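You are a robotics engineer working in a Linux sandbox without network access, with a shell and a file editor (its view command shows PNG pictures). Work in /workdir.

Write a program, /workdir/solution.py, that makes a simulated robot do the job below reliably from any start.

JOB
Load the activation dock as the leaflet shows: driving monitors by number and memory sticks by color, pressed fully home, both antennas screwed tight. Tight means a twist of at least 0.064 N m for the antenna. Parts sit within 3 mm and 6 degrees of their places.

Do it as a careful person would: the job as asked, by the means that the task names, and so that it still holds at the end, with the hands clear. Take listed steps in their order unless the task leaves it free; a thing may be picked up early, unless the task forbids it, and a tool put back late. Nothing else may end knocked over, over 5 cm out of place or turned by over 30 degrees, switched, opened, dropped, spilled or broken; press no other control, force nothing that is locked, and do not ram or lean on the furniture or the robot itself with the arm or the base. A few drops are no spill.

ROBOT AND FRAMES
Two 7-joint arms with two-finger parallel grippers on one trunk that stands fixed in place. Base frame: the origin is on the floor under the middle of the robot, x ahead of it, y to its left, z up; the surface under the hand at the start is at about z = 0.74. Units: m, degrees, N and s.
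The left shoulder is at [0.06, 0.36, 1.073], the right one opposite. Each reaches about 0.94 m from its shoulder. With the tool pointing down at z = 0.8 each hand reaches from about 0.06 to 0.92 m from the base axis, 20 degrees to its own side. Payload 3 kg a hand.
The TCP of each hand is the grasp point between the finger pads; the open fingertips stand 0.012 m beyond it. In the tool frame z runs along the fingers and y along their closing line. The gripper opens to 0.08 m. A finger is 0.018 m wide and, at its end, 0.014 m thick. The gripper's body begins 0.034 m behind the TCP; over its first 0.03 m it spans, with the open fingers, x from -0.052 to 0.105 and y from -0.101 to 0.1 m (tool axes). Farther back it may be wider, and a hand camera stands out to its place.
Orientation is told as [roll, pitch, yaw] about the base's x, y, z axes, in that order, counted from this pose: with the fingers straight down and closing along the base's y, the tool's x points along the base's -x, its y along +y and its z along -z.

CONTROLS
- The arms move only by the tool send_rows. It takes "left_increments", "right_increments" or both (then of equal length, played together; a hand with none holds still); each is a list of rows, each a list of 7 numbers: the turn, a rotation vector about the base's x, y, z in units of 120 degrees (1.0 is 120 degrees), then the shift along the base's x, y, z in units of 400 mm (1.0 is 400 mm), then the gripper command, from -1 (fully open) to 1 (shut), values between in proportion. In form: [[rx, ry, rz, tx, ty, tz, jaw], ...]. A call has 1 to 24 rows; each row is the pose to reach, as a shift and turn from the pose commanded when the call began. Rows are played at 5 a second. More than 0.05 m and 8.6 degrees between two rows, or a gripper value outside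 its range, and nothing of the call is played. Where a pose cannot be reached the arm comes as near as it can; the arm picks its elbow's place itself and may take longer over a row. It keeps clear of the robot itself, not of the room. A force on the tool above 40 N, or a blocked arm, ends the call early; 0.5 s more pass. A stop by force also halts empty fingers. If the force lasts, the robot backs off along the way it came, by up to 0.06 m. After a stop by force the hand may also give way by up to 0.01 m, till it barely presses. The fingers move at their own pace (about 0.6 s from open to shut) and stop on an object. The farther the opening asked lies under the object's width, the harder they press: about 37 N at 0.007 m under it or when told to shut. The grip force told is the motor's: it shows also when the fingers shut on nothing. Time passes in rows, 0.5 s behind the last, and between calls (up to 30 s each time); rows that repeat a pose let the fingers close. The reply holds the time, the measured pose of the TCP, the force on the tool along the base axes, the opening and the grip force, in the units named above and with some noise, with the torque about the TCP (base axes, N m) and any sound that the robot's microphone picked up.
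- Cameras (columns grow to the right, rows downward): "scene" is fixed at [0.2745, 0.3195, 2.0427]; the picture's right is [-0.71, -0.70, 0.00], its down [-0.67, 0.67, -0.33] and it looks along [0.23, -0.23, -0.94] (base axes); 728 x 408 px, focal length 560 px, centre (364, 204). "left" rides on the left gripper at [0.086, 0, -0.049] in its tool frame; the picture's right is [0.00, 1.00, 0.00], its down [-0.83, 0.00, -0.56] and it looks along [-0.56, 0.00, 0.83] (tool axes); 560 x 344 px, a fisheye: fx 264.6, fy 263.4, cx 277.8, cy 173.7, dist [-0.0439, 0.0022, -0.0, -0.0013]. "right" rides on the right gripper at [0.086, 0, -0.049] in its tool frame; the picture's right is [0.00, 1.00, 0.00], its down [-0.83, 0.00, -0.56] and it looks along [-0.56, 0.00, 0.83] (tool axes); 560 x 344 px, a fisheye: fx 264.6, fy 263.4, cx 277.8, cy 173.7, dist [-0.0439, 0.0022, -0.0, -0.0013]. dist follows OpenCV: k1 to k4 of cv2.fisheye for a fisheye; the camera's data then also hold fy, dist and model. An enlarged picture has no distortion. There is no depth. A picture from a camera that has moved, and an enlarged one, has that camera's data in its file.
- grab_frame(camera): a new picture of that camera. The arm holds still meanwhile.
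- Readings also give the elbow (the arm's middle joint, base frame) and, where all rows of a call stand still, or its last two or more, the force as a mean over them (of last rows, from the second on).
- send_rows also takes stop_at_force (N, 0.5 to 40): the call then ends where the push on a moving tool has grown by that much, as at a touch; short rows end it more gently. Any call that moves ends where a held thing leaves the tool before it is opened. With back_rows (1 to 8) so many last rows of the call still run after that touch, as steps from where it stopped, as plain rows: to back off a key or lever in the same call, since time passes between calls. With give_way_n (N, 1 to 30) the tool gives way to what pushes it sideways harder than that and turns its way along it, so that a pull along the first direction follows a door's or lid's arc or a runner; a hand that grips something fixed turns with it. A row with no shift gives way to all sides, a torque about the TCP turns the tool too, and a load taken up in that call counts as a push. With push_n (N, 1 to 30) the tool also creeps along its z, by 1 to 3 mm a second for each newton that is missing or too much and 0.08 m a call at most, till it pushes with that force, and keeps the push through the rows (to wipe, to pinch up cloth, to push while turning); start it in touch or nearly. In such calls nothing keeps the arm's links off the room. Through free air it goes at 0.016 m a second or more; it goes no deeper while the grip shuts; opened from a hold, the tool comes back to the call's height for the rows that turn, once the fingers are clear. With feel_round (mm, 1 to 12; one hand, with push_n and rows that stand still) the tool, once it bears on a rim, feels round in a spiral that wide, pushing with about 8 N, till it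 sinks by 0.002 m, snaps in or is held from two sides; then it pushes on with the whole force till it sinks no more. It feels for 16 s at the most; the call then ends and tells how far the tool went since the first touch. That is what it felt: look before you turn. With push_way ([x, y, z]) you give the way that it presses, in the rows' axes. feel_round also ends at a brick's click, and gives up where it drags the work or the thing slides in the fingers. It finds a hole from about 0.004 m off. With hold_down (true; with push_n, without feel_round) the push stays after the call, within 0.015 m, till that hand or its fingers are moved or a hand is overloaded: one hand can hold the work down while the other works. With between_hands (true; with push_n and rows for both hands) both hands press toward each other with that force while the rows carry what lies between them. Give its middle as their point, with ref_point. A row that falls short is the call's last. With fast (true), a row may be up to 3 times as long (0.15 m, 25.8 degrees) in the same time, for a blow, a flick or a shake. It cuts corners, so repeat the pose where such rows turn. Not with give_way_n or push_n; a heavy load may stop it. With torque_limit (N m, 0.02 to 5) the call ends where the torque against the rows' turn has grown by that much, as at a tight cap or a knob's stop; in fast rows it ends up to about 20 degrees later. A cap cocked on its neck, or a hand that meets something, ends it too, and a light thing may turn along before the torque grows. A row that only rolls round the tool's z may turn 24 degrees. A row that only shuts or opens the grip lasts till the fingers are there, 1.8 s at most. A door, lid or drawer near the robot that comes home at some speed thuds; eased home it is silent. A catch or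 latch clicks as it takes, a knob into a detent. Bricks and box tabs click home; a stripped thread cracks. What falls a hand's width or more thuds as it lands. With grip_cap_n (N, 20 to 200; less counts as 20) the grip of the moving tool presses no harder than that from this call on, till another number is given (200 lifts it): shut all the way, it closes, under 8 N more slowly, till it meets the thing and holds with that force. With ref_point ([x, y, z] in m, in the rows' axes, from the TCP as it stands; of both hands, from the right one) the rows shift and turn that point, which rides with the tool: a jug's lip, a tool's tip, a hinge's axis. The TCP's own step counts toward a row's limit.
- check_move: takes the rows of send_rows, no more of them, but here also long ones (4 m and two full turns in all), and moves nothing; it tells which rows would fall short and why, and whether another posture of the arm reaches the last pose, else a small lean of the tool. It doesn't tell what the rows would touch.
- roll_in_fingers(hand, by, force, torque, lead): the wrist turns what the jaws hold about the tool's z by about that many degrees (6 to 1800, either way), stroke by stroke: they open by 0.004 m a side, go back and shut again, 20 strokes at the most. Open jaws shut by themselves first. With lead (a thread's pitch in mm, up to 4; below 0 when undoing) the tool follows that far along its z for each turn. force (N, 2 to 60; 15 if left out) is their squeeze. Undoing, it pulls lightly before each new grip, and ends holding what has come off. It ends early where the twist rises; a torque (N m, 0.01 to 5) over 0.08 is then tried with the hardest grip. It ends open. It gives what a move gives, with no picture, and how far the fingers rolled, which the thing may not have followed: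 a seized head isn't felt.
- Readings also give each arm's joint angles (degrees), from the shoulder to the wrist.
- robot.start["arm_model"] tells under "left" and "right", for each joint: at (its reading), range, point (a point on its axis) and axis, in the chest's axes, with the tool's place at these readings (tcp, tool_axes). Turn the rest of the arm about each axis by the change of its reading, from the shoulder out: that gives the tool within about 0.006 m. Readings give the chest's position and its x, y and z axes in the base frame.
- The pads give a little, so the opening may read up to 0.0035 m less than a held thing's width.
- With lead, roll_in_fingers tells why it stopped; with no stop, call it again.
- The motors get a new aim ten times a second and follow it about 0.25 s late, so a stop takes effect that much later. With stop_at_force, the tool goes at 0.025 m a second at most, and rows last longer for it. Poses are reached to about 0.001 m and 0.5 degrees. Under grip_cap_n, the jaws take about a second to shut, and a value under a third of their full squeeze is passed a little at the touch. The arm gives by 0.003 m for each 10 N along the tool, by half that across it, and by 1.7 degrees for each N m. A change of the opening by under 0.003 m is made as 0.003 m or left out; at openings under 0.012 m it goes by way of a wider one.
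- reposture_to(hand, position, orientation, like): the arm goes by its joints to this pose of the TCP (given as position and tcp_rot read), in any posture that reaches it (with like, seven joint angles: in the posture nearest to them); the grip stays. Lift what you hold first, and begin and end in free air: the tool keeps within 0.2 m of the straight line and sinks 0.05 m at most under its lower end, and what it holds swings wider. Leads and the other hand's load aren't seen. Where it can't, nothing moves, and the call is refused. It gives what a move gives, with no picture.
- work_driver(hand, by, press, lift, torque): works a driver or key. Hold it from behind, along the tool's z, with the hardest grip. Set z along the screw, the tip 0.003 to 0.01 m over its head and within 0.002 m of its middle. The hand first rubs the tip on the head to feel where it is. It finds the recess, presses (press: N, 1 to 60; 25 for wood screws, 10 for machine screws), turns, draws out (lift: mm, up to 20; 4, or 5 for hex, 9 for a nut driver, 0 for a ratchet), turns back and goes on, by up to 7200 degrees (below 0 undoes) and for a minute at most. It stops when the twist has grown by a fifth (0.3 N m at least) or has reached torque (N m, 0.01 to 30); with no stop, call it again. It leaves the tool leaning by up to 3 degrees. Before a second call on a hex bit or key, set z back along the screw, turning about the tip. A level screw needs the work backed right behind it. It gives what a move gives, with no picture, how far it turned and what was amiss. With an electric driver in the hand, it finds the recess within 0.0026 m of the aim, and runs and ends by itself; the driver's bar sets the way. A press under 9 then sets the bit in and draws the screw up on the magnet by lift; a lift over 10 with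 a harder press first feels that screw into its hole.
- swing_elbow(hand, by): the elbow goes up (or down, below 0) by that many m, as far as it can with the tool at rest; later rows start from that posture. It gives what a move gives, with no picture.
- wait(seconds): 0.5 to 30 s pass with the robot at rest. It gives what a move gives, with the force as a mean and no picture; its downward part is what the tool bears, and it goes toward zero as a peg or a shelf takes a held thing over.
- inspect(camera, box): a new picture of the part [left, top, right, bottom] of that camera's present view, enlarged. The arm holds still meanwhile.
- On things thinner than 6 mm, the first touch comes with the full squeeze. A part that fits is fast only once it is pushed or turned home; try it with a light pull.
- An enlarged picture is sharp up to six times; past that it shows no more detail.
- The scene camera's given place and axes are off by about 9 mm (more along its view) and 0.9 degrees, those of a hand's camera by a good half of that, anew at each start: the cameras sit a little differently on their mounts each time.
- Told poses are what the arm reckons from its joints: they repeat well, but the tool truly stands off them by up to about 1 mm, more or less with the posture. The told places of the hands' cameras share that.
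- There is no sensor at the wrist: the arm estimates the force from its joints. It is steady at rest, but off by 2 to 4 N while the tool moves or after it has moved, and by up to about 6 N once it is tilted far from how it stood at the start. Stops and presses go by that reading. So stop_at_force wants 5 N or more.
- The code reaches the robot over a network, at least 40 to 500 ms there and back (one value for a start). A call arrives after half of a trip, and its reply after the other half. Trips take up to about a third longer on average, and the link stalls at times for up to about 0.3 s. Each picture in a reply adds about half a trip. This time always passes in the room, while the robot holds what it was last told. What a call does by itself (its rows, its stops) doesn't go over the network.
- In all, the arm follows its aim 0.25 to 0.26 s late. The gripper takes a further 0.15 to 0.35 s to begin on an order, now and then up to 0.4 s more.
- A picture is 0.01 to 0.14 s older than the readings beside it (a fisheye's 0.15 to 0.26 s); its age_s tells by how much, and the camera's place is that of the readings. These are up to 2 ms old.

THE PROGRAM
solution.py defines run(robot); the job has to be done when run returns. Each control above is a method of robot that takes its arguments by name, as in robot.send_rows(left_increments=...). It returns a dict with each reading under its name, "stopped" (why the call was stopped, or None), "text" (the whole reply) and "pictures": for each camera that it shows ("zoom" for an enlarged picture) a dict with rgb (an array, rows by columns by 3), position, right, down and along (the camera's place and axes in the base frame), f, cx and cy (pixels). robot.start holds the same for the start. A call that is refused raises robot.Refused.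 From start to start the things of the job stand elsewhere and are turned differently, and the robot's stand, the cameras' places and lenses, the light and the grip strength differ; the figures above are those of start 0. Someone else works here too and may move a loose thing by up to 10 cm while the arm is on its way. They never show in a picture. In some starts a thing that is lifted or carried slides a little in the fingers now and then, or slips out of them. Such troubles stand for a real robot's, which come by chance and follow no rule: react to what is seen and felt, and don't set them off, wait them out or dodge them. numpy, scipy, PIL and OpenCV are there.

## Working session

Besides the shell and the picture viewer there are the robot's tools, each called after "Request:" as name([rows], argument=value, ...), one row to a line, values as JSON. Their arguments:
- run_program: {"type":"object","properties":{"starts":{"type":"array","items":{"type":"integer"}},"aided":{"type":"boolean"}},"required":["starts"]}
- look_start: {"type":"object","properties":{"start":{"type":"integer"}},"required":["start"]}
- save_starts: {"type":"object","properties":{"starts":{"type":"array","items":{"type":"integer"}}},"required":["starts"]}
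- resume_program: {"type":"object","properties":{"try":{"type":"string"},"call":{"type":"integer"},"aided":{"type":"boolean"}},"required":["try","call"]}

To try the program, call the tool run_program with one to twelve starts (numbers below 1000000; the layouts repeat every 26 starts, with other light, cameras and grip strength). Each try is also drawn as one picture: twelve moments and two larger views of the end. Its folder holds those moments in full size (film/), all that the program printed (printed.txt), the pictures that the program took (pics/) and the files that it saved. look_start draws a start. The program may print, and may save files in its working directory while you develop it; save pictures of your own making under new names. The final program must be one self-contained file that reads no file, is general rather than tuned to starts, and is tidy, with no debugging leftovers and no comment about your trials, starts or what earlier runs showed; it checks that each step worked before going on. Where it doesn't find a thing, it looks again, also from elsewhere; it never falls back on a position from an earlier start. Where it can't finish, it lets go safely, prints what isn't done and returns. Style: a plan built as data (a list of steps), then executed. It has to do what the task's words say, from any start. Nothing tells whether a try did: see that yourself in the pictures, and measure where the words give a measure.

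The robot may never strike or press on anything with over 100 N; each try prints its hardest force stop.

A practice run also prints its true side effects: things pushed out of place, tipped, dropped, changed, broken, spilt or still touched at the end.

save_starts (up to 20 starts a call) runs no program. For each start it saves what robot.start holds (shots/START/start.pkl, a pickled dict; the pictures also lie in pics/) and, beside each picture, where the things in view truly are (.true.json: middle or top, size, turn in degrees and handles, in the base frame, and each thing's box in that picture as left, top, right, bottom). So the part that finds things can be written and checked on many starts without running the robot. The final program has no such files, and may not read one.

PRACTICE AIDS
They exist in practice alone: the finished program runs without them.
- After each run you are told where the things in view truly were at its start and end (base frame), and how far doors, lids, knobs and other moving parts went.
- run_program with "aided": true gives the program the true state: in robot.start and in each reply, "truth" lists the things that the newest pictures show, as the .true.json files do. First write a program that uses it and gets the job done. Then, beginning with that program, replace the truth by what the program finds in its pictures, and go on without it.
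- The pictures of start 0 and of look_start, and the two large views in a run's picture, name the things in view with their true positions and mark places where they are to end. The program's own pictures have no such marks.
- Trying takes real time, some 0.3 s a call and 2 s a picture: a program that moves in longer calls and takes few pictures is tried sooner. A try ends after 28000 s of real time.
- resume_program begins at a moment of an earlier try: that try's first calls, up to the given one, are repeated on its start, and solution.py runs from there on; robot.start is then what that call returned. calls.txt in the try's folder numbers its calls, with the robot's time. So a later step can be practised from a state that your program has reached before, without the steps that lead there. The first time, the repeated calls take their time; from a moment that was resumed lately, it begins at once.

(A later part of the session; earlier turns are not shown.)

```bash
cd /workdir; cat src/d_arm.py
```

```text
# ---------------------------------------------------------------- the arms

DOWN = np.diag([-1.0, 1.0, -1.0])
OPEN = 0.080
TOUCH = 7.0
GIVE = np.array([0.2, 0.2, 0.38]) * MM      # how far the arm gives for each newton
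PUSHES = (15, 22, 30, 30, 36, 37)            # N, one after the other until a plug snaps home
ROW_SHIFT, ROW_TURN, MOST_ROWS = 0.046, 8.2, 24
UPPER_ARM, FOREARM, WRIST_OFFSET, HAND_LENGTH = 0.327, 0.393, 0.088, 0.207
UPPER_ARM_KINK, FOREARM_KINK = 14.6, 12.1
STRAIGHT = UPPER_ARM_KINK + FOREARM_KINK     # the elbow's reading when the arm is stretched


def tool_pose(position, yaw=0.0, pitch=0.0, roll=0.0):
    """A tool pose; a pitch above 0 raises the camera's side."""
    rotation = Rotation.from_euler("xyz", (roll, pitch, yaw), degrees=True).as_matrix()
    return pose(position, rotation @ DOWN)


def tool_angles(tool):
    """Yaw, pitch and roll."""
    return Rotation.from_matrix(tool[:3, :3] @ DOWN).as_euler("xyz", degrees=True)[::-1]


def tilt(tools):
    """How far the fingers point from straight down."""
    return np.degrees(np.arccos(np.clip(-tools[..., 2, 2], -1, 1)))


class Chain:
    """An arm's seven joints (radians), for foreseeing where a move takes them."""

    def __init__(self, model, chest):
        self.zero, self.ranges = np.radians(model["at"]), np.radians(model["range"])
        self.points, self.axes = chest + np.array(model["point"]), unit(np.array(model["axis"]))
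        self.tool = pose(chest + np.array(model["tcp"]),
                         Rotation.from_matrix(np.transpose(model["tool_axes"])).as_matrix())

    def forward(self, joints):
        """The tool's pose, and how it moves with each joint."""
        frame, points, axes = np.eye(4), [], []
        rotations = Rotation.from_rotvec(self.axes * (joints - self.zero)[:, None]).as_matrix()
        for point, axis, rotation in zip(self.points, self.axes, rotations):
            points.append(apply(frame, point))
            axes.append(frame[:3, :3] @ axis)
            frame = frame @ pose(point - rotation @ point, rotation)
        tool = frame @ self.tool
        return tool, np.c_[np.cross(axes, tool[:3, 3] - points), axes].T

    def step(self, joints, target, free=np.ones(7)):
        """The least turn of the free joints towards a pose."""
        tool, jacobian = self.forward(joints)
        jacobian = jacobian * free
        step = jacobian.T @ np.linalg.solve(jacobian @ jacobian.T + 1e-4 * np.eye(6),
                                            difference(target, tool))
        return step * min(1, 0.5 / (np.abs(step).max() + 1e-9))

    def room(self, joints):
        """Degrees to the nearest joint limit, or to a stretched elbow."""
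        return np.degrees(min(*(joints - self.ranges[:, 0]), *(self.ranges[:, 1] - joints),
                              joints[3] - np.radians(STRAIGHT + 8)))


class Arm:
    """One arm with its gripper and camera."""

    def __init__(self, robot, side, readings):
        self.robot, self.side, self.readings = robot, side, readings
        self.sign = 1 if side == "left" else -1
        self.chain = Chain(robot.start["arm_model"][side], robot.start["chest position"])
        self.shoulder = self.chain.points[0]
        self.lens = robot.start["pictures"][side]
        self.white, self.mount, self.shift = 180.0, np.eye(4), np.zeros(3)
        self.opening, self.stuck = OPEN, False
        self.offsets = [View(self.lens).tool[:3, 3] - self.reading("position")]

    def call(self, control, **arguments):
        try:
            reply = getattr(self.robot, control)(**arguments)
        except self.robot.Refused as refusal:
            raise Refusal(f"{control} was refused: {refusal}") from refusal
        self.readings.update(reply)
        return reply

    def reading(self, name):
        return np.array(self.readings[f"{self.side}_{name}"], float)

    @property
    def offset(self):
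        """What to add to a told position so that it agrees with the camera's."""
        return np.mean(self.offsets[-12:], axis=0) + self.shift

    @property
    def tool(self):
        return tool_pose(self.reading("position") + self.offset, *self.reading("tcp_rot")[::-1])

    @property
    def joints(self):
        return np.radians(self.reading("joint angles"))

    @property
    def width(self):
        return float(self.reading("width"))

    @property
    def force(self):
        return self.reading("ft_force")

    @property
    def holding(self):
        return self.reading("grasp_force") > 8 and self.width > 4 * MM

    # -- reach

    def posture(self, tools):
        """For poses reached with the elbow up: the wrist's place and its three joint angles.

        The last angle is counted from the middle of its range.
        """
        way = tools[..., :3, 2]
        flange = tools[..., :3, 3] - HAND_LENGTH * way - self.shoulder
        offset = unit(flange * (1, 1, 0))
        for _ in range(4):
            span = flange - WRIST_OFFSET * offset
            length = np.linalg.norm(span, axis=-1, keepdims=True)
            lean = np.arccos(np.clip((length ** 2 + FOREARM ** 2 - UPPER_ARM ** 2)
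                                     / (2 * length * FOREARM), -1, 1)) + np.radians(FOREARM_KINK)
            hinge = unit(np.cross(Z, span))
            forearm = np.cos(lean) * unit(span) + np.sin(lean) * np.cross(hinge, unit(span))
            wrist_hinge = unit(np.cross(forearm, way))
            branch = np.where(dot(wrist_hinge, hinge) < -0.7, -1, 1)
            wrist_hinge = wrist_hinge * branch
            offset = np.cross(way, wrist_hinge)
        roll = np.arctan2(dot(np.cross(hinge, wrist_hinge), forearm), dot(wrist_hinge, hinge))
        bend = np.arccos(np.clip(dot(forearm, way), -1, 1)) * branch
        twist = np.arctan2(dot(-offset, tools[..., :3, 1]), dot(-offset, tools[..., :3, 0]))
        roll, bend, twist = np.degrees([roll, bend, twist])[..., 0]
        return span, roll, bend, wrapped(twist + 45 * self.sign)

    def strain(self, tools):
        """0 for a comfortable pose, 1 and more for one that is out of reach."""
        span, roll, bend, twist = self.posture(tools)
        stretch = np.linalg.norm(span, axis=-1)
        strains = [(stretch - 0.66) / 0.052, (0.30 - stretch) / 0.05, (np.abs(roll) - 100) / 50,
                   (25 - bend) / 40, (np.abs(twist) - 125) / 30]
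        return np.maximum(0, np.max(strains, axis=0))

    def within_reach(self, tool):
        """The pose, drawn towards the shoulder as far as need be."""
        inward = unit((self.shoulder - tool[:3, 3]) * (1, 1, 0))
        while np.linalg.norm(self.posture(tool)[0]) > 0.69:
            tool = shifted(tool, 0.01 * inward)
        return tool

    def elbow_up(self, tool):
        """The joints that reach a pose with the elbow straight up; None if there are none."""
        span, roll, bend, twist = self.posture(tool)
        stretch = np.linalg.norm(span)
        lean, fold = np.degrees(np.arccos(np.clip(
            [(UPPER_ARM ** 2 + stretch ** 2 - FOREARM ** 2) / (2 * UPPER_ARM * stretch),
             (stretch ** 2 - UPPER_ARM ** 2 - FOREARM ** 2) / (2 * UPPER_ARM * FOREARM)], -1, 1)))
        joints = np.radians([-self.sign * heading(span), angle_between(span, Z) - lean - UPPER_ARM_KINK, 0,
                             fold + STRAIGHT, -self.sign * roll, bend, self.sign * twist - 45])
        for _ in range(5):
            joints = joints + self.chain.step(joints, tool, free=np.arange(7) != 2)
        reached = gap(self.chain.forward(joints)[0], tool)[0] < 3 * MM
        return joints if reached and self.chain.room(joints) > 0 else None

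    def drift(self, waypoints):
        """How far (degrees) rows would leave the arm from its elbow-up posture; inf if it sticks."""
        joints = self.joints
        for waypoint in waypoints:
            step = self.chain.step(joints, waypoint)
            joints = joints + step
            if self.chain.room(joints) < 4 or np.abs(step).max() > 0.3:
                return np.inf
        wanted = self.elbow_up(waypoints[-1])
        return np.inf if wanted is None else np.degrees(np.abs(joints - wanted).max())

    # -- moving

    def follow(self, waypoints, **options):
        """Plays waypoints; returns why the robot stopped early, if it did."""
        jaw = float(np.clip(1 - 2 * self.opening / OPEN, -1, 1))
        for first in range(0, len(waypoints), MOST_ROWS):
            origin = waypoints[first - 1] if first else self.tool
            steps = (difference(point, origin) for point in waypoints[first:first + MOST_ROWS])
            rows = [[*map(float, np.degrees(step[3:]) / 120), *map(float, step[:3] / 0.4), jaw]
                    for step in steps]
            reply = self.call("send_rows", **{f"{self.side}_increments": rows}, **options)
            self.stuck |= "out of reach" in reply["text"]
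            if "left the tool" in (reply["stopped"] or ""):
                raise Lost(f"a part slipped out of the {self.side} hand")
            if reply["stopped"]:
                return reply["stopped"]
        return None

    def reposture(self, tool, joints):
        """Goes to a pose by the joints."""
        reply = self.call("reposture_to", hand=self.side, position=(tool[:3, 3] - self.offset).tolist(),
                          orientation=tool_angles(tool)[::-1].tolist(), like=np.degrees(joints).tolist())
        self.stuck = False
        if reply["stopped"]:
            raise Lost(f"the {self.side} arm stopped ({reply['stopped']})")

    def line(self, start, end, pace=1.0):
        """Waypoints along a straight line; the hand turns the way round that its wrist allows."""
        first, last = tool_angles(start), tool_angles(end)
        swing = self.posture(end)[3] - self.posture(start)[3]
        last[0] = first[0] + swing + wrapped(last[0] - first[0] - swing)
        shift = end[:3, 3] - start[:3, 3]
        count = int(np.ceil(max(np.linalg.norm(shift) / (ROW_SHIFT * pace),
                                np.linalg.norm(last - first) / ROW_TURN, 1e-6)))
        return [tool_pose(start[:3, 3] + share * shift, *(first + share * (last - first)))
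                for share in np.arange(1, count + 1) / count]

    def path(self, *stops, pace=1.0):
        return [point for leg in zip(stops, stops[1:]) for point in self.line(*leg, pace)]

    def move(self, *stops, pace=1.0):
        """Goes through the poses in straight lines and comes to rest."""
        stopped = self.follow(self.path(self.tool, *stops, pace=pace) + [stops[-1]] * 2)
        if not stopped and 3 * MM < gap(self.tool, stops[-1])[0] < 20 * MM:
            stopped = self.follow(self.line(self.tool, stops[-1], pace) + [stops[-1]] * 2)
        if stopped:
            raise Lost(f"the {self.side} arm stopped ({stopped})")
        distance, angle = gap(self.tool, stops[-1])
        if distance > 8 * MM or angle > 3:
            self.stuck = True
            raise OutOfReach(f"the {self.side} arm fell short by {distance / MM:.0f} mm "
                             f"and {angle:.0f} degrees")

    def settle(self, target):
        """Takes out what is left of the way to a pose."""
        for _ in range(3):
            distance, angle = gap(self.tool, target)
            if distance < 0.4 * MM and angle < 0.4:
                return
            self.follow(self.line(self.tool, target))

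    def lower(self, target):
        """Goes down to a pose unless it touches something first; returns the height that is left."""
        stopped = self.follow(self.line(self.tool, target, 0.5), stop_at_force=TOUCH)
        if stopped and "force" not in stopped:
            raise Trouble(f"the {self.side} arm stopped ({stopped})")
        return self.tool[2, 3] - target[2, 3]

    def press(self, force, rest, **options):
        """Pushes straight down, giving way to any side load; returns whether something snapped."""
        load = self.force - rest
        aside = np.clip(load * (1, 1, 0), -10, 10) * GIVE * (load[2] > TOUCH)
        if force <= 30:
            self.follow([shifted(self.tool, aside)] * 10, push_n=force, push_way=[0, 0, -1], **options)
        else:
            self.follow([shifted(self.tool, aside - min(force - self.force[2], 9) * GIVE * Z)] * 5)
        return "snap" in self.readings["text"]

    def push_home(self, rest):
        for force in PUSHES:
            if self.press(force, rest):
                return

    def ease(self, rest):
        """Backs off until the force on the tool is about that of rest."""
        for _ in range(4):
            if np.abs(self.force - rest).max() < 4:
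                return
            self.follow([shifted(self.tool, (self.force - rest) * GIVE)])

    def set_opening(self, opening, **options):
        self.opening = opening
        self.follow([self.tool], **options)

    # -- looking

    def snap(self):
        """The camera's whole view."""
        return self.view_of(self.call("grab_frame", camera=self.side)["pictures"][self.side])

    def zoom(self, points):
        """An enlarged view that takes in the points."""
        camera = self.tool @ CAMERA @ self.mount
        pixels = project(self.lens, apply(inverse(camera), points))
        size = np.array(self.lens["rgb"].shape[1::-1])
        half = np.maximum(np.ptp(pixels, axis=0) / 2, 40)
        middle = np.clip((pixels.min(axis=0) + pixels.max(axis=0)) / 2, 40, size - 40)
        box = np.r_[np.maximum(middle - half, 0), np.minimum(middle + half, size)]
        reply = self.call("inspect", camera=self.side, box=[int(round(edge)) for edge in box])
        return self.view_of(reply["pictures"]["zoom"])

    def view_of(self, picture):
        view = View(picture, self.width)
        self.offsets.append(view.tool[:3, 3] - self.reading("position"))
        view.adjust(self.white, self.mount, self.shift)
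        return view
```

```bash
cd /workdir; cat src/e_plan.py
```

```text
# ---------------------------------------------------------------- clearance

def surface_of(pieces, spacing):
    return np.vstack([points for piece in pieces for points in (piece.extremes, piece.surface(spacing))])


HAND_POINTS = np.vstack([surface_of(HAND[:-1], 9 * MM), surface_of(HAND[-1:], 25 * MM)])
FINGER_POINTS = surface_of(FINGER, 5.5 * MM)


def finger_points(opening):
    """Points on both fingers, for one opening or for an array of them."""
    one = FINGER_POINTS + np.multiply.outer(opening, Y / 2)[..., None, :]
    return np.concatenate([one, one * (1, -1, 1)], axis=-2)


def carried(frames, points):
    """The points, given in each of the frames, in the base frame."""
    frames = np.float32(frames)
    return np.float32(points) @ frames[:, :3, :3].transpose(0, 2, 1) + frames[:, None, :3, 3]


class Relief:
    """The heights of all known things over the table, a millimetre a cell."""

    CORNER, CELLS = (0.2, -0.8), (1100, 1500)

    def __init__(self, bodies):
        heights = np.full(self.CELLS, TABLE, np.float32)
        for frame, pieces in bodies:
            for piece in pieces:
                (x0, x1), (y0, y1) = ((cells.min(), cells.max() + 1)
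                                      for cells in self.cells(apply(frame, piece.extremes)))
                spots = np.mgrid[x0:x1, y0:y1].reshape(2, -1).T * MM + self.CORNER
                sky = np.r_[spots.mean(axis=0), 100.0]
                at = piece.crossing(apply(inverse(frame), sky),
                                    apply(inverse(frame), np.c_[spots, np.full(len(spots), TABLE)]))
                top = (sky[2] + at * (TABLE - sky[2])).reshape(x1 - x0, y1 - y0)
                heights[x0:x1, y0:y1] = np.maximum(heights[x0:x1, y0:y1], top)
        self.maps = {0: heights}

    def cells(self, points):
        return tuple(np.int32(np.clip((points[..., axis] - corner) / MM + 0.5, 0, cells - 1))
                     for axis, (corner, cells) in enumerate(zip(self.CORNER, self.CELLS)))

    def under(self, points, margin):
        """The greatest height within a margin (mm) of each point."""
        if margin not in self.maps:
            disc = cv2.getStructuringElement(cv2.MORPH_ELLIPSE, (2 * abs(margin) + 1,) * 2)
            self.maps[margin] = (cv2.dilate if margin > 0 else cv2.erode)(self.maps[0], disc)
        return self.maps[margin][self.cells(points)]

    def headroom(self, points, margin):
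        """How far each set of points could sink before it meets something."""
        return (points[..., 2] - self.under(points, margin)).min(axis=-1)

    def crowding(self, tools, widths):
        """A cost for how tight it is for a hand at each pose, and how far it may open there."""
        costs, openings = np.full(len(tools), np.inf), widths.copy()
        todo = np.arange(len(tools))
        for play, margin, cost in ((7, 5, 0.0), (5, 3, 0.3), (3, 2, 1.0), (2, 1, 2.0), (2, -2, 6.0)):
            openings[todo] = widths[todo] + 2 * play * MM
            free = self.headroom(carried(tools[todo], finger_points(openings[todo])), margin) > 1.8 * MM
            costs[todo[free]], todo = cost, todo[~free]
        todo = np.flatnonzero(np.isfinite(costs))
        for margin, cost in ((11, 0.5), (6, 1.0), (3, np.inf)):
            todo = todo[self.headroom(carried(tools[todo], HAND_POINTS), margin) < margin * MM]
            costs[todo] += cost
        return costs, openings


# ---------------------------------------------------------------- choosing grasps

PAD = np.array([(x, 0, z) for x in np.linspace(-8, 8, 7) for z in np.linspace(-6, 11, 7)]) * MM
MOST_TILT = 66


@dataclass
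class Transfer:
    """One way to take a part and set it down."""

    cost: float
    arm: Arm
    pick: np.ndarray     # the tool's pose where it takes the part
    grip: np.ndarray     # the part's pose in the tool
    goal: np.ndarray     # the part's pose where it is set down
    width: float
    opening: float

    @property
    def place(self):
        return self.goal @ inverse(self.grip)


def spun(frame, step):
    return [frame @ pose(rotation=turn(Z, angle)) for angle in range(0, 360, step)]


def grasps(part, frame):
    """All ways to take a part with level jaws: tool poses, grips, widths, spans and drawbacks."""
    frames = [frame]
    if part.round:
        frame = frame @ pose(rotation=turn(Z, heading(frame[2, :2])))
        frames = spun(frame, 20)[:9] if abs(frame[2, 2]) > 0.95 else [frame]
    low, high = np.array(part.core) * MM
    found = []
    for frame, (axis, width, drawback) in itertools.product(frames, part.grips):
        closing = frame[:3, :3] @ axis
        level = unit(closing * (1, 1, 0))
        slant = angle_between(closing, level)
        if slant > 36:
            continue
        settled = turned(frame, np.cross(closing, level), slant)
        span = max(width, 2 * np.abs((apply(frame, part.corners) - frame[:3, 3]) @ level).max())
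        across = np.eye(3)[axis == 0]
        middle = across.T @ across @ (low + high) / 2
        spots = middle + np.array(list(itertools.product(range(-15, 16, 3), repeat=2))) @ across * MM
        upright = frame[2, 2] > 0.95
        for half_turn, pitch in itertools.product((-90, 90), range(-64, 65, 8 if upright else 4)):
            tools = np.tile(tool_pose((0, 0, 0), heading(level) + half_turn, pitch), (len(spots), 1, 1))
            tools[:, :3, 3] = apply(settled, spots)
            grips = np.linalg.inv(tools) @ settled
            pads = carried(inverse(settled) @ tools, PAD)
            touch = (((pads >= low) & (pads <= high)) | (axis != 0)).all(axis=-1)
            hold = touch.mean(axis=1) / min(1, np.abs(across @ (high - low)).min() / 0.018)
            contact = (pads * touch[..., None]).sum(axis=1) / np.maximum(touch.sum(axis=1), 1)[:, None]
            flaws = (drawback + slant / 15 + 2 * np.maximum(0, 1 - hold)
                     + np.linalg.norm((contact - middle) * (1, 1, 0.4) * (axis == 0), axis=1) / 0.012)
            sound = ((hold > 0.25) & (carried(grips, part.corners)[..., 2].min(axis=1) > -0.030)
                     & (carried(tools, FINGER[0].extremes)[..., 2].min(axis=1) > TABLE + 1.8 * MM))
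            found += [(tools[i], grips[i], width, span, flaws[i]) for i in np.flatnonzero(sound)]
    return [np.array(column) for column in zip(*found)]


def effort(arm, tools):
    """A cost for leaning and straining; endless where the arm cannot go."""
    strain, lean = arm.strain(tools), tilt(tools)
    return np.where((strain < 0.9) & (lean <= MOST_TILT), 2.5 * strain + lean / 50, np.inf)


def transfers(part, frame, goals, arms, relief):
    """The best ways to bring a part from a pose to one of the (pose, cost) goals, best first."""
    options = grasps(part, frame)
    if not options or not goals:
        return []
    picks, grips, widths, spans, flaws = options
    targets, holds = np.array([goal for goal, _ in goals]), np.linalg.inv(grips)
    pairs = [np.empty((0, 4))]
    for number, arm in enumerate(arms):
        start = flaws + effort(arm, picks)
        for index, (goal, cost) in enumerate(goals):
            ups = goal[2, :3] @ holds[:, :3, :3]
            able = np.flatnonzero(np.isfinite(start) & (np.abs(ups[:, 1]) < 0.1) & (ups[:, 2] < -0.4))
            costs = cost + start[able] + effort(arm, goal @ holds[able])
            pairs.append(np.c_[costs, np.tile((number, index), (len(able), 1)), able][np.isfinite(costs)])
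    costs, (arm_of, goal_of, grasp_of) = np.vstack(pairs)[:, 0], np.vstack(pairs)[:, 1:].astype(int).T
    room, openings = np.full(len(picks), np.inf), spans.copy()
    used = np.unique(grasp_of)
    room[used], openings[used] = relief.crowding(picks[used], spans[used])
    costs += room[grasp_of]
    order = np.argsort(costs)[:min(np.isfinite(costs).sum(), 8000)]
    best = {}
    for first in range(0, len(order), 200):
        batch = order[first:first + 200]
        if costs[batch[0]] > min([transfer.cost + 0.4 for transfer in best.values()], default=np.inf):
            break
        places = targets[goal_of[batch]] @ holds[grasp_of[batch]]
        totals = costs[batch] + relief.crowding(places, widths[grasp_of[batch]])[0]
        for total, place, number, index, i in zip(totals, places, *(of[batch] for of in (arm_of, goal_of, grasp_of))):
            kind = (number, index, widths[i], round(heading(picks[i, :3, 1]) / 60))
            if total < (best[kind].cost if kind in best else np.inf):
                best[kind] = Transfer(total, arms[number], picks[i], grips[i], targets[index],
                                      widths[i], openings[i])
    for transfer in best.values():
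        twists = transfer.arm.posture(np.array([transfer.pick, transfer.place]))[3]
        transfer.cost += np.ptp(twists) / 500
    return sorted(best.values(), key=lambda transfer: transfer.cost)


def free_spots(dock, relief, near, count):
    """Places on the table with room all round, as (point, cost), the roomiest and nearest first."""
    spots = plane_grid(dock @ pose((0, -0.03, -DOCK_HEIGHT)), 0.26, 0.16, 0.02).reshape(-1, 3)
    costs = np.linalg.norm(spots - near, axis=1) * 3 + np.maximum(0, spots[:, 0] - 0.68) * 8
    for margin, cost in ((38, np.inf), (52, 1.0), (70, 0.5), (95, 0.3)):
        ring = np.array([turn(Z, angle) @ X * (margin - 11) * MM for angle in range(0, 360, 12)] + [0 * X])
        costs[(relief.under(spots[:, None] + ring, 11) > TABLE + MM).any(axis=1)] += cost
    chosen = []
    while len(chosen) < count and np.isfinite(costs.min()):
        best = costs.argmin()
        chosen.append((spots[best] * (1, 1, 0) + TABLE * Z, costs[best]))
        costs[np.linalg.norm(spots - spots[best], axis=1) < 0.05] = np.inf
    return chosen


def resting(part, spots, attitude):
    """Goals that have the part rest in an attitude at the spots, turned every way."""
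    height = -(part.corners @ attitude.T)[:, 2].min()
    return [(pose(spot + height * Z, turn(Z, yaw) @ attitude), cost)
            for spot, cost in spots for yaw in range(0, 360, 30)]


def onward(part, frame, home, arms, relief, spots):
    """Transfers to the part's place; for a monitor that is not upright, to stand it on the table."""
    if part.number and frame[2, 2] < 0.9:
        return transfers(part, frame, resting(part, spots, np.eye(3)), arms, relief)
    homes = [home] if part.number else spun(home, 20 if part.round else 180)
    return transfers(part, frame, [(goal, 0) for goal in homes], arms, relief)


def detours(part, frame, home, arms, relief, spots):
    """Transfers that only move the part to where it can be taken better, best first."""
    attitudes = [turn(X, 90), turn(X, -90)] + [np.eye(3)] * bool(part.number)
    goals = [goal for attitude in attitudes for goal in resting(part, spots, attitude)]
    found, following = [], {}
    for transfer in transfers(part, frame, goals, arms, relief):
        key = transfer.goal.tobytes()
        if key not in following and len(following) < 12:
            following[key] = onward(part, transfer.goal, home, arms, relief, spots)
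        if following.get(key):
            transfer.cost += following[key][0].cost
            found.append(transfer)
    return sorted(found, key=lambda transfer: transfer.cost)


def routes(part, home, arms, relief, dock):
    """The transfers worth trying next for a part, best first."""
    spots = free_spots(dock, relief, (part.centre + home[:3, 3]) / 2, 3)
    found = onward(part, part.pose, home, arms, relief, spots)
    if not found or found[0].cost > 9:
        found += detours(part, part.pose, home, arms, relief, spots)
    return sorted(found, key=lambda transfer: transfer.cost)


def put_aside(part, transfer, relief, dock, choice):
    """The transfer changed to end on a free piece of the table: a monitor upright, others laid over."""
    arm, grip = transfer.arm, transfer.grip
    spots = free_spots(dock, relief, arm.tool[:3, 3], 3 + choice)[choice:]
    options = list(itertools.product(spots, range(-180, 180, 20), range(-40, 65, 4)))
    if not options:
        raise Trouble(f"there is no room to set the {part.name} down")
    tools = np.array([tool_pose(spot, yaw, pitch) for (spot, _), yaw, pitch in options])
    lowest = np.vstack([apply(grip, part.corners), FINGER[0].extremes + 3 * MM * Z])
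    tools[:, 2, 3] += TABLE - carried(tools, lowest)[..., 2].min(axis=1)
    lean = np.degrees(np.arccos(np.clip((tools @ grip)[:, 2, 2], -1, 1)))
    tip = np.minimum(lean, np.abs(90 - lean) + 15) / 6 if part.number else np.abs(90 - lean) / 25
    costs = (np.array([cost for (_, cost), _, _ in options]) + tip + effort(arm, tools)
             + np.abs(arm.posture(tools)[3] - arm.posture(arm.tool)[3]) / 200
             + relief.crowding(tools, np.full(len(tools), transfer.width))[0])
    if not np.isfinite(costs.min()):
        raise Trouble(f"there is no room to set the {part.name} down")
    return replace(transfer, goal=tools[costs.argmin()] @ grip)
```

```bash
cd /workdir; cat src/f_bench.py
```

```text
# ---------------------------------------------------------------- keeping track of the table

PARK = (0.42, 0.5, 1.02)

# The left hand's stations for a survey (the right's are mirrored): place from the dock, yaw, pitch.
STATIONS = (((-0.12, 0.24, 0.20), 0, 15), ((-0.09, 0.11, 0.15), 0, 0), ((-0.05, 0.04, 0.20), -90, 5),
            ((-0.02, 0.02, 0.18), -180, 32), ((-0.06, 0.24, 0.20), -180, 30), ((-0.05, 0.27, 0.20), -90, 10))
# Each new survey looks from elsewhere: a shift and a turn of all stations.
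DETOURS = (((0, 0, 0), 0), ((-0.04, 0.02, 0.01), 15), ((0.02, -0.02, 0.04), -15), ((-0.07, 0.05, 0.03), 30))


class Bench:
    """What is known of the table, and the moves and looks that keep it up to date."""

    def __init__(self, robot, parts):
        readings = dict(robot.start)
        self.arms = [Arm(robot, side, readings) for side in ("left", "right")]
        self.robot, self.parts, self.readings = robot, parts, readings
        self.dock, self.fixtures, self.active = None, {}, None
        self.done, self.surveys = set(), 0

    def bodies(self, without=None):
        return [*self.fixtures.values(), *((part.pose, part.shape) for part in self.parts
                                           if part is not without and part.pose is not None)]

    def relief(self, without=None):
        return Relief([(self.dock, NEIGHBOUR_SHAPE)] + self.bodies(without))

    # -- getting about

    def park(self, arm):
        rest = tool_pose(np.array(PARK) * (1, arm.sign, 1))
        if self.fixtures:
            self.travel(arm, rest, least=0.93)
        else:
            arm.move(raised(arm.tool, 0.95), rest)
        self.active = None

    def use(self, arm):
        """Only one hand at a time is over the table."""
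        if self.active not in (None, arm):
            self.park(self.active)
        self.active = arm

    def travel(self, arm, goal, load=None, least=0.0, slack=30):
        """Goes up, across and down to a pose, no higher than need be. A load is (part, grip).

        Where that would leave the arm over `slack` degrees from its elbow-up posture, it hops.
        """
        self.use(arm)
        relief = self.relief(load and load[0])
        points = np.vstack([HAND_POINTS, finger_points(max(arm.width, arm.opening))])
        if load:
            points = np.vstack([points, apply(load[1], surface_of(load[0].shape, 6 * MM))])
        line = arm.line(arm.tool, goal, pace=0.3)
        middle = line[len(line) // 2]
        bypass = arm.within_reach(tool_pose(middle[:3, 3], tool_angles(middle)[0]))
        for stops in ([arm.tool, goal], [arm.tool, bypass, goal]):
            path = np.array([stops[0], *arm.path(*stops, pace=0.25)])
            floor = (path[:, 2, 3] - relief.headroom(carried(path, points), 11)).max()
            stops = [raised(stop, max(least, floor + (22 if load else 14) * MM)) for stop in stops]
            if not arm.stuck and arm.drift(arm.path(arm.tool, *stops, goal, pace=0.4)) < slack:
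                try:
                    return arm.move(stops[0], *stops, stops[-1], goal)
                except OutOfReach:
                    break
        self.hop(arm, goal, lambda tools: relief.headroom(carried(np.array(tools), points), 11).min())

    def hop(self, arm, goal, headroom):
        """Rises, goes over by the joints into the elbow-up posture, and comes down to the pose."""
        upright = tool_pose(goal[:3, 3], tool_angles(goal)[0])
        for height, aim in itertools.product((0.9, 0.95, 1.0, 1.06), (goal, upright)):
            if arm.tool[2, 3] < height - 0.01:
                arm.follow(arm.line(arm.tool, raised(arm.tool, height)))
            over = arm.within_reach(raised(aim, height))
            joints = arm.elbow_up(over)
            if joints is None:
                continue
            swing = [arm.chain.forward(between)[0] for between in np.linspace(arm.joints, joints, 30)]
            if headroom(swing) < 0.045:
                continue
            try:
                arm.reposture(over, joints)
            except Refusal:
                continue
            path = np.array([over, *arm.line(over, goal, pace=0.25)])
            clear = headroom(path) > min(14 * MM, headroom([goal]) - MM)
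            return arm.move(goal) if clear else arm.move(raised(goal, height), goal)
        raise OutOfReach(f"the {arm.side} arm finds no way there")

    # -- surveying

    def tour(self, arm, calibrating=False):
        """Takes wide views from all stations; also close views of the dock and the pads."""
        self.use(arm)
        wide, close = [], []
        aside, swing = DETOURS[self.surveys % len(DETOURS)]
        for index, (offset, yaw, pitch) in enumerate(STATIONS):
            place = self.dock[:3, 3] + np.add(offset, aside) * (1, arm.sign, 1)
            station = arm.within_reach(tool_pose(place, (yaw + swing) * arm.sign, pitch))
            if self.fixtures:
                self.travel(arm, station, least=0.92)
            else:
                arm.move(station)
            if index == 0:
                arm.set_opening(OPEN)
            wide.append(arm.snap())
            if calibrating and index == 1:
                close.append(arm.zoom(apply(arm.tool, cube(3 * MM * Z, (0.014, 0.052, 0.013)))))
            if calibrating and index in (1, 2, 3):
                close.append(arm.zoom(apply(self.dock, cube(0, (0.17, 0.08, 0)))))
        return wide, close

    def set_camera(self, arm):
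        """Tours until the arm's camera is set; returns the wide views and the dock as it sees it."""
        for _ in DETOURS:
            wide, (pads, *close) = self.tour(arm, calibrating=True)
            try:
                dock, arm.mount, arm.white = calibrate(close, pads)
                return wide, dock
            except Trouble as trouble:
                print(trouble)
                self.surveys += 1
        raise Trouble(f"the {arm.side} camera cannot be used")

    def calibrate(self):
        """Finds the dock and sets both hand cameras by it; returns the wide views taken."""
        for arm in self.arms:
            self.park(arm)
        scene = View(self.robot.grab_frame(camera="scene")["pictures"]["scene"])
        try:
            self.dock = spot_dock([scene])[0]
        except Trouble:
            self.arms[0].move(tool_pose((0.55, 0.15, 1.05)))
            self.active = self.arms[0]
            self.dock = spot_dock([self.arms[0].snap()])[0]
        views = []
        for arm in self.arms:
            wide, dock = self.set_camera(arm)
            if not views:
                self.dock = flat_pose(*dock[:2, 3], TABLE + DOCK_HEIGHT, heading(dock[:3, 0]))
            arm.shift = self.dock[:3, 3] - dock[:3, 3]
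            for view in wide:
                view.adjust(arm.white, arm.mount, arm.shift)
            views += wide
        return views

    def locate(self, views, part):
        """The pose of a part anywhere on the table; None if it is not to be seen."""
        bodies, found, best = self.bodies(), None, 0.3
        relief = Relief(bodies)
        for place in likely_places(views, self.dock, part.shape[0].colour, bodies, 6):
            frame, agreement = search([view for view in views if view.shows(place)], place, part, bodies)
            afloat = relief.headroom(apply(frame, surface_of(part.shape, 5 * MM)), 5) > 9 * MM
            if agreement > best and not afloat and not is_buried(frame, part, bodies):
                found, best = frame, agreement + 0.15
            if best > 0.6:
                break
        return found

    def survey(self, views=None):
        """Finds the holders, and all parts that are not where they were last seen."""
        if views is None:
            arms = sorted(self.arms, key=lambda arm: arm is not self.active)
            views = [view for arm in arms for view in self.tour(arm)[0]]
        self.surveys += 1
        seen = {"dock": (self.dock, DOCK_SHAPE + DOCK_PRINT),
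                "leaflet": (spot_leaflet(views, self.dock), LEAFLET_SHAPE),
                "left holder": (spot_holder(views, self.dock, 1), HOLDER_SHAPE),
                "right holder": (spot_holder(views, self.dock, -1), HOLDER_SHAPE)}
        self.fixtures.update((name, body) for name, body in seen.items() if body[0] is not None)
        missing = {part: part.pose for part in self.parts
                   if part not in self.done and not is_still_there(views, part, self.bodies(part))}
        for part in missing:
            part.pose = None
        for part in missing:
            part.pose = self.locate(views, part)
        for part, last_seen in missing.items():
            part.pose = last_seen if part.pose is None else part.pose
        twins = [part for part in missing if part.round and part.pose is not None]
        for part, frame in zip(twins, sorted((twin.pose for twin in twins), key=lambda f: -f[1, 3])):
            part.pose = frame

    # -- looking closely

    def vantage(self, arm, part):
        """A pose for a close look at a part, from another side than earlier looks; and its cost."""
        tools, costs = [], []
        for yaw, pitch, distance in itertools.product(range(-180, 180, 20), (-12, 0, 15, 28),
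                                                      (0.135, 0.165, 0.2, 0.25)):
            tool = tool_pose((0, 0, 0), yaw, pitch)
            camera = tool @ CAMERA
            tools.append(shifted(tool, part.centre - camera[:3, 3] - distance * camera[:3, 2]))
            costs.append(8 * distance)
        tools = np.array(tools)
        eyes = (tools @ CAMERA)[:, :3, 3]
        costs += 3 * arm.strain(tools) + np.where(arm.strain(tools) < 0.7, 0, np.inf)
        costs += np.abs(arm.posture(tools)[3] - arm.posture(arm.tool)[3]) / 400
        hand = np.vstack([HAND_POINTS, finger_points(OPEN)])
        costs[self.relief().headroom(carried(tools, hand), 11) < 25 * MM] = np.inf
        for index, eye in enumerate(part.eyes):
            partner = index == len(part.eyes) - 1 and len(part.eyes) % 2
            apart = angle_between(eyes - part.centre, eye - part.centre)
            costs += np.maximum(0, 50 - apart) / 8 if partner else np.maximum(0, 25 - apart) / 50
        bodies, outline = self.bodies(part), apply(part.pose, surface_of(part.shape[:1], 10 * MM))
        order = np.argsort(costs)[:30]
        costs = costs[order] + [4 * hidden(eyes[i], outline, bodies).mean() for i in order]
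        return tools[order[costs.argmin()]], costs.min()

    def examine(self, part):
        """Measures a part's pose from two close views, and reads an upright monitor's number."""
        if part.pose is None:
            raise Lost(f"the {part.name} was not found")
        part.eyes = part.eyes[:len(part.eyes) // 2 * 2]
        arm = min(self.arms, key=lambda arm: self.vantage(arm, part)[1] + 0.7 * (arm is not self.active))
        views = []
        for _ in range(2):
            tool, cost = self.vantage(arm, part)
            if not np.isfinite(cost):
                raise Lost(f"the {part.name} is out of reach")
            self.travel(arm, tool)
            if arm.opening < OPEN:
                arm.set_opening(OPEN)
            views.append(arm.zoom(cube(part.centre, 0.038)))
            part.eyes += (views[-1].eye,)
        bodies = self.bodies(part)
        frame, agreement = refine(views, part.pose, part, bodies)
        if agreement < 0.65:
            other = refine(views, search(views, part.centre, part, bodies)[0], part, bodies)
            frame, agreement = max((frame, agreement), other, key=lambda found: found[1])
        if agreement < 0.42 or is_buried(frame, part, bodies):
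            raise Lost(f"the {part.name} is not where it was")
        part.pose = frame
        if part.number and frame[2, 2] > 0.9:
            number, part.pose = read_number(views, frame)
            if number != part.number:
                raise Trouble(f"the number on {part.name} could not be read")
        elif not part.number and not part.round:
            part.pose = plug_end(views, frame, part, bodies)
        return agreement
```

```bash
cd /workdir; cat src/g_job.py
```

```text
# ---------------------------------------------------------------- handling

SQUEEZE = 2.5 * MM           # a part is carried with the jaws set this far under its width
TWIST = 0.09                 # N m, well above what counts as tight
LEAD = 0.7 * MM              # of the antennas' thread
PATIENCE = 3000              # s, after which nothing new is begun


def misfit(part):
    """How far a part is from its place: sideways, upwards, and turned (degrees)."""
    offset = part.centre - part.home[:3, 3]
    homes = [part.home] if part.number else spun(part.home, 180)
    angle = (angle_between(part.pose[:3, 2], Z) if part.round
             else min(gap(part.pose, home)[1] for home in homes))
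    return np.linalg.norm(offset[:2]), offset[2], angle


def is_started(part):
    """Whether the part stands upright in its socket or on its stud, however deep."""
    aside, above, angle = misfit(part)
    return aside < 3 * MM and above < 9.5 * MM and angle < (6 if part.round else 3.5)


def is_home(part):
    aside, above, angle = misfit(part)
    return aside < 2.8 * MM and abs(above) < 2.2 * MM and angle < 5


class Fitter:
    """Brings parts to their places."""

    def __init__(self, bench):
        self.bench = bench
        self.held = None      # the part and its transfer
        self.tried = []       # the picks made so far

    def choose(self, part):
        """The best transfer within the arm's joints, and not one that has been tried before."""
        bench = self.bench

        def cost(transfer):
            gaps = (gap(transfer.pick, pick) for pick in self.tried)
            return transfer.cost + 1.5 * sum(distance < 6 * MM and angle < 12 for distance, angle in gaps)

        for transfer in sorted(routes(part, part.home, bench.arms, bench.relief(part), bench.dock), key=cost):
            if all(transfer.arm.elbow_up(shifted(tool, lift * Z)) is not None
                   for tool in (transfer.pick, transfer.place) for lift in (0, 0.04)):
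                self.tried.append(transfer.pick)
                return transfer
        raise Lost(f"there is no way to take the {part.name}")

    def take(self, part, transfer):
        bench, arm = self.bench, transfer.arm
        hand = carried(transfer.pick[None], np.vstack([HAND_POINTS, finger_points(arm.opening)]))
        lift = max(0.03, 14 * MM - bench.relief().headroom(hand, 11)[0]) * Z
        bench.travel(arm, shifted(transfer.pick, lift))
        if arm.opening < OPEN:
            arm.set_opening(min(OPEN, transfer.opening + 0.02))
        seen, agreement = fit([arm.zoom(cube(part.centre, 0.036))], silhouette(part.shape), part.pose,
                              springs([FREE, FREE, 30, FIXED, FIXED, FIXED if part.round else 3]),
                              (4, 2.5, 1.5, 1), bench.bodies(part))
        if agreement < 0.35 or gap(seen, part.pose)[0] > 4 * MM:
            raise Trouble(f"the {part.name} has moved")
        pick, part.pose = seen @ inverse(part.pose) @ transfer.pick, seen
        arm.opening = transfer.opening
        arm.follow([shifted(pick, lift)] * 4)
        arm.settle(shifted(pick, lift))
        if arm.lower(pick) > 3 * MM:
            raise Lost(f"the hand met something on its way down to the {part.name}")
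        arm.set_opening(transfer.width - SQUEEZE)
        if not arm.holding or abs(arm.width - transfer.width) > 2 * MM:
            raise Trouble(f"the {part.name} was missed")
        self.held, part.tight, part.eyes = (part, transfer), False, ()
        arm.move(shifted(arm.tool, 0.018 * Z), pace=0.3)

    def look_at_grip(self, part, transfer):
        """Measures how the part sits between the fingers, and makes sure that it has not slid."""
        arm = transfer.arm
        view = arm.zoom(cube((arm.tool @ transfer.grip)[:3, 3], 0.034))
        frame, agreement = fit([view], silhouette(part.shape), view.tool @ transfer.grip,
                               springs([1, 1, 1, FIXED, FIXED, FIXED]), (3, 2, 1.5, 1, 0.7))
        if not arm.holding:
            raise Lost(f"the {part.name} has left the hand")
        if agreement < 0.3:
            raise Trouble(f"the {part.name} has slid in the fingers")
        transfer.grip = inverse(view.tool) @ frame
        return agreement

    def look_at_dock(self, arm, part):
        """The dock's pose as this hand sees it from where it stands."""
        bench = self.bench
        view = arm.zoom(cube(part.home[:3, 3] - part.seat * Z, (0.10, 0.10, 0)))
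        dock, agreement = fit([view], DOCK_EDGES, bench.dock, springs([1, 1, 3, 1e4, 1e4, 30]),
                              (2.5, 1.5, 1), bench.bodies()[1:])
        return dock if agreement > 0.4 and gap(dock, bench.dock)[0] < 4 * MM else bench.dock

    def bring(self, part, transfer, depth):
        """Holds the part just over its place, lined up by eye; returns the tool's pose at the place."""
        bench, arm = self.bench, transfer.arm
        bench.travel(arm, shifted(transfer.place, (depth + 22 * MM) * Z), (part, transfer.grip), slack=50)
        part.pose = arm.tool @ transfer.grip
        self.look_at_grip(part, transfer)
        place = self.look_at_dock(arm, part) @ inverse(bench.dock) @ transfer.place
        arm.move(shifted(place, (depth + 6 * MM) * Z), pace=0.3)
        arm.settle(shifted(place, (depth + 6 * MM) * Z))
        return place

    def let_go(self, arm, part):
        """Opens no wider than there is room for, and rises."""
        _, openings = self.bench.relief(part).crowding(shifted(arm.tool, 2 * MM * Z)[None],
                                                       np.array([arm.width + 1.5 * MM]))
        arm.set_opening(min(OPEN, openings[0]))
        self.held = None
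        arm.move(shifted(arm.tool, 0.03 * Z), pace=0.4)

    def set_down(self, part, transfer):
        """Lowers the part until it touches the table, however far it may have slid in the fingers."""
        arm = transfer.arm
        self.bench.travel(arm, shifted(transfer.place, 0.03 * Z), (part, transfer.grip), slack=50)
        arm.lower(shifted(transfer.place, -1.5 * MM * Z))
        part.pose = transfer.goal
        self.let_go(arm, part)

    def plug_in(self, part, transfer):
        """Lowers the part into its socket or on to its stud, and pushes it down."""
        arm = transfer.arm
        depth, entered = (10 * MM, 6 * MM) if part.round else (PLUG_DEPTH, PLUG_DEPTH - 2.5 * MM)
        for _ in range(3):
            place = self.bring(part, transfer, depth)
            rest = arm.force
            if arm.lower(place) > entered:
                arm.press(10, arm.force, feel_round=4)
            if arm.tool[2, 3] - place[2, 3] <= entered:
                break
            arm.ease(rest)
        else:
            raise Trouble(f"the {part.name} does not go in")
        if part.round:
            arm.press(6, rest)
        else:
            arm.set_opening(0)
            arm.push_home(rest)
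        arm.ease(rest)
        part.pose = part.home
        self.let_go(arm, part)

    def recover(self):
        """After trouble: a held part is set down where there is room, and the hand is clear."""
        bench, arm = self.bench, self.bench.active
        for attempt in range(3):
            try:
                if self.held and arm.holding and attempt < 2:
                    part, transfer = self.held
                    self.set_down(part, put_aside(part, transfer, bench.relief(part), bench.dock, attempt))
                elif arm:
                    if self.held and arm.holding:
                        arm.lower(shifted(arm.tool, (TABLE - arm.tool[2, 3]) * Z))
                    self.held = None
                    arm.set_opening(min(OPEN, max(arm.opening, arm.width + 8 * MM)))
                    arm.follow(arm.line(arm.tool, raised(arm.tool, 0.87), pace=0.5))
                return
            except Trouble as trouble:
                print(trouble)

    def press_home(self, part):
        """Presses on a plugged part with the tips of the shut fingers."""
        bench = self.bench
        top = apply(part.pose, (0, 0, part.corners[:, 2].max()))
        tools = np.array([tool_pose((0, 0, 0), yaw, pitch) for yaw in range(-180, 180, 15)
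                          for pitch in range(-32, 33, 8)])
        tips = carried(tools, FINGER[0].extremes * (1, 0, 1))
        lowest = tips[..., 2] < tips[..., 2].min(axis=1, keepdims=True) + MM
        tools[:, :3, 3] = top - (tips * lowest[..., None]).sum(axis=1) / lowest.sum(axis=1)[:, None]
        crowding = bench.relief(part).crowding(np.array([shifted(tool, -misfit(part)[1] * Z) for tool in tools]),
                                               np.zeros(len(tools)))[0]
        cost, arm, tool = min(((cost, arm, tool) for arm in bench.arms
                               for cost, tool in zip(effort(arm, tools) + crowding, tools)),
                              key=lambda option: option[0])
        if not np.isfinite(cost):
            raise Trouble(f"there is no way to press on the {part.name}")
        bench.travel(arm, shifted(tool, 0.02 * Z))
        arm.set_opening(0)
        rest = arm.force
        arm.lower(shifted(tool, -2 * MM * Z))
        arm.push_home(rest)
        arm.ease(rest)
        arm.move(shifted(arm.tool, 0.03 * Z))
        part.pose = part.home

    def stroke_poses(self, part):
        """An arm and the longest run of its poses that turns an antenna clockwise, upright if it can be."""
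        relief, best = self.bench.relief(part), (-np.inf, None, None)
        for arm, pitch in itertools.product(self.bench.arms, range(-40, 41, 8)):
            tools = np.array([tool_pose(part.centre + 7 * MM * Z, yaw, pitch) for yaw in range(0, 360, 8)])
            tools = tools[np.argsort(-arm.posture(tools)[3])]
            able = (arm.strain(tools) < 0.75) & (relief.crowding(tools, np.full(len(tools), 0.013))[0] < 1.5)
            runs = [[]]
            for tool, good in zip(tools, able):
                if runs[-1] and not (good and -9 < wrapped(tool_angles(tool)[0] - tool_angles(runs[-1][-1])[0]) < 0):
                    runs.append([])
                if good:
                    runs[-1].append(tool)
            run = max(runs, key=len)
            worth = min(len(run), 24) - abs(pitch) / 4 + 5 * (pitch == 0) - 3 * arm.strain(tools[able]).max(initial=0)
            if len(run) > 3 and worth > best[0]:
                best = worth, arm, run
        if best[1] is None:
            raise Trouble(f"there is no room to turn the {part.name}")
        return best[1], best[2][max(0, len(best[2]) - MOST_ROWS - 1) // 2:][:MOST_ROWS + 1]

    def stroke(self, arm, run, **options):
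        """Grips an antenna at full force, turns it through the run of poses and lets go."""
        arm.move(run[0])
        arm.settle(run[0])
        arm.set_opening(0)
        if not (arm.holding and arm.width < 16 * MM):
            raise Trouble("the antenna was missed")
        rest = arm.force
        arm.follow(run[1:], **options)
        if options:
            arm.ease(rest)
        arm.set_opening(0.026)

    def roll(self, arm, degrees):
        """Rolls an antenna in the fingers; returns whether the twist rose to TWIST twice in a row."""
        risen = False
        while degrees > 30:
            reply = arm.call("roll_in_fingers", hand=arm.side, by=min(degrees, 1800), force=25,
                             torque=TWIST, lead=LEAD / MM)
            arm.opening, rolled = arm.width, reply["fingers rolled"]
            before, risen = risen, "twist" in (reply["stopped"] or "")
            if before and risen and rolled < 30:
                return True
            degrees -= max(rolled, 30)
        return False

    def screw_on(self, part):
        """Turns an antenna down its thread and well beyond, unless its twist is felt to rise first.

        A leaning hand cannot feel the twist. But the full grip slips only far above what counts as
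        tight, so an antenna that was down already is tight once it has had those further turns.
        """
        arm, run = self.stroke_poses(part)
        degrees = 360 * (max(0, misfit(part)[1]) / LEAD + 2.5)
        lift = (part.corners[:, 2].max() + 0.02) * Z
        self.bench.travel(arm, shifted(run[0], lift), slack=12)
        arm.set_opening(0.026)
        arm.settle(shifted(run[0], lift))
        if arm.lower(run[0]) > 3 * MM:
            raise Trouble(f"the hand met something on its way down to the {part.name}")
        self.stroke(arm, run, push_n=5, push_way=[0, 0, -1])
        felt = False
        if tilt(run[0]) < 1:
            arm.move(run[len(run) // 2])
            felt = self.roll(arm, degrees)
        else:
            for _ in range(int(degrees / 8 / (len(run) - 1))):
                self.stroke(arm, run)
        arm.move(shifted(arm.tool, lift), pace=0.4)
        part.tight, part.pose = felt or is_home(part), part.home

    def install(self, part):
        """Looks at the part and does the next thing it needs, until it is seen to be home."""
        bench, lost, searches, setbacks, pressed = self.bench, False, 0, 0, False
        while setbacks < 9 and searches + lost <= 3 and bench.readings["time_s"] < PATIENCE:
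            try:
                if lost:
                    searches += 1
                    bench.done.discard(part)
                    bench.survey()
                bench.examine(part)
                lost = False
                if is_home(part) and (part.tight or not part.round):
                    bench.done.add(part)
                    return
                bench.done.discard(part)
                setbacks += 0.4
                if misfit(part)[0] < 8 * MM and len(part.eyes) == 2 and not is_started(part):
                    continue
                if is_started(part) and part.round:
                    self.screw_on(part)
                elif is_started(part) and not pressed:
                    pressed = True
                    self.press_home(part)
                else:
                    transfer = self.choose(part)
                    self.take(part, transfer)
                    searches, pressed = 0, False
                    docking = gap(transfer.goal, part.home)[0] < MM
                    (self.plug_in if docking else self.set_down)(part, transfer)
            except Trouble as trouble:
                print(trouble)
                setbacks += 1
                lost = isinstance(trouble, Lost)
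                self.recover()


# ---------------------------------------------------------------- the plan

def make_plan():
    """The leaflet's steps in their order: each part with its place on the dock (mm)."""
    colours = ("red", "yellow", "blue", "white", "green", "orange")
    return ([(monitor(number, colour), SOCKETS[number]) for number, colour in enumerate(colours, 1)]
            + [(stick(colour), place) for colour, place in PORTS.items()]
            + [(antenna(f"{side} antenna"), place) for side, place in STUDS.items()])


def run(robot):
    plan = make_plan()
    bench = Bench(robot, [part for part, _ in plan])
    fitter = Fitter(bench)
    try:
        bench.survey(bench.calibrate())
        while bench.surveys < 3 and (len(bench.fixtures) < 4 or any(part.pose is None for part, _ in plan)):
            bench.survey()
        for part, (x, y) in plan:
            part.home = bench.dock @ pose((x * MM, y * MM, part.seat))
        for part, _ in plan:
            fitter.install(part)
        for part, _ in plan:
            fitter.install(part)
        if bench.active:
            bench.park(bench.active)
    except Trouble as trouble:
        print(trouble)
    missing = [part.name for part, _ in plan if part not in bench.done]
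    print("Not done: " + ", ".join(missing) if missing else "The dock is loaded.")
```

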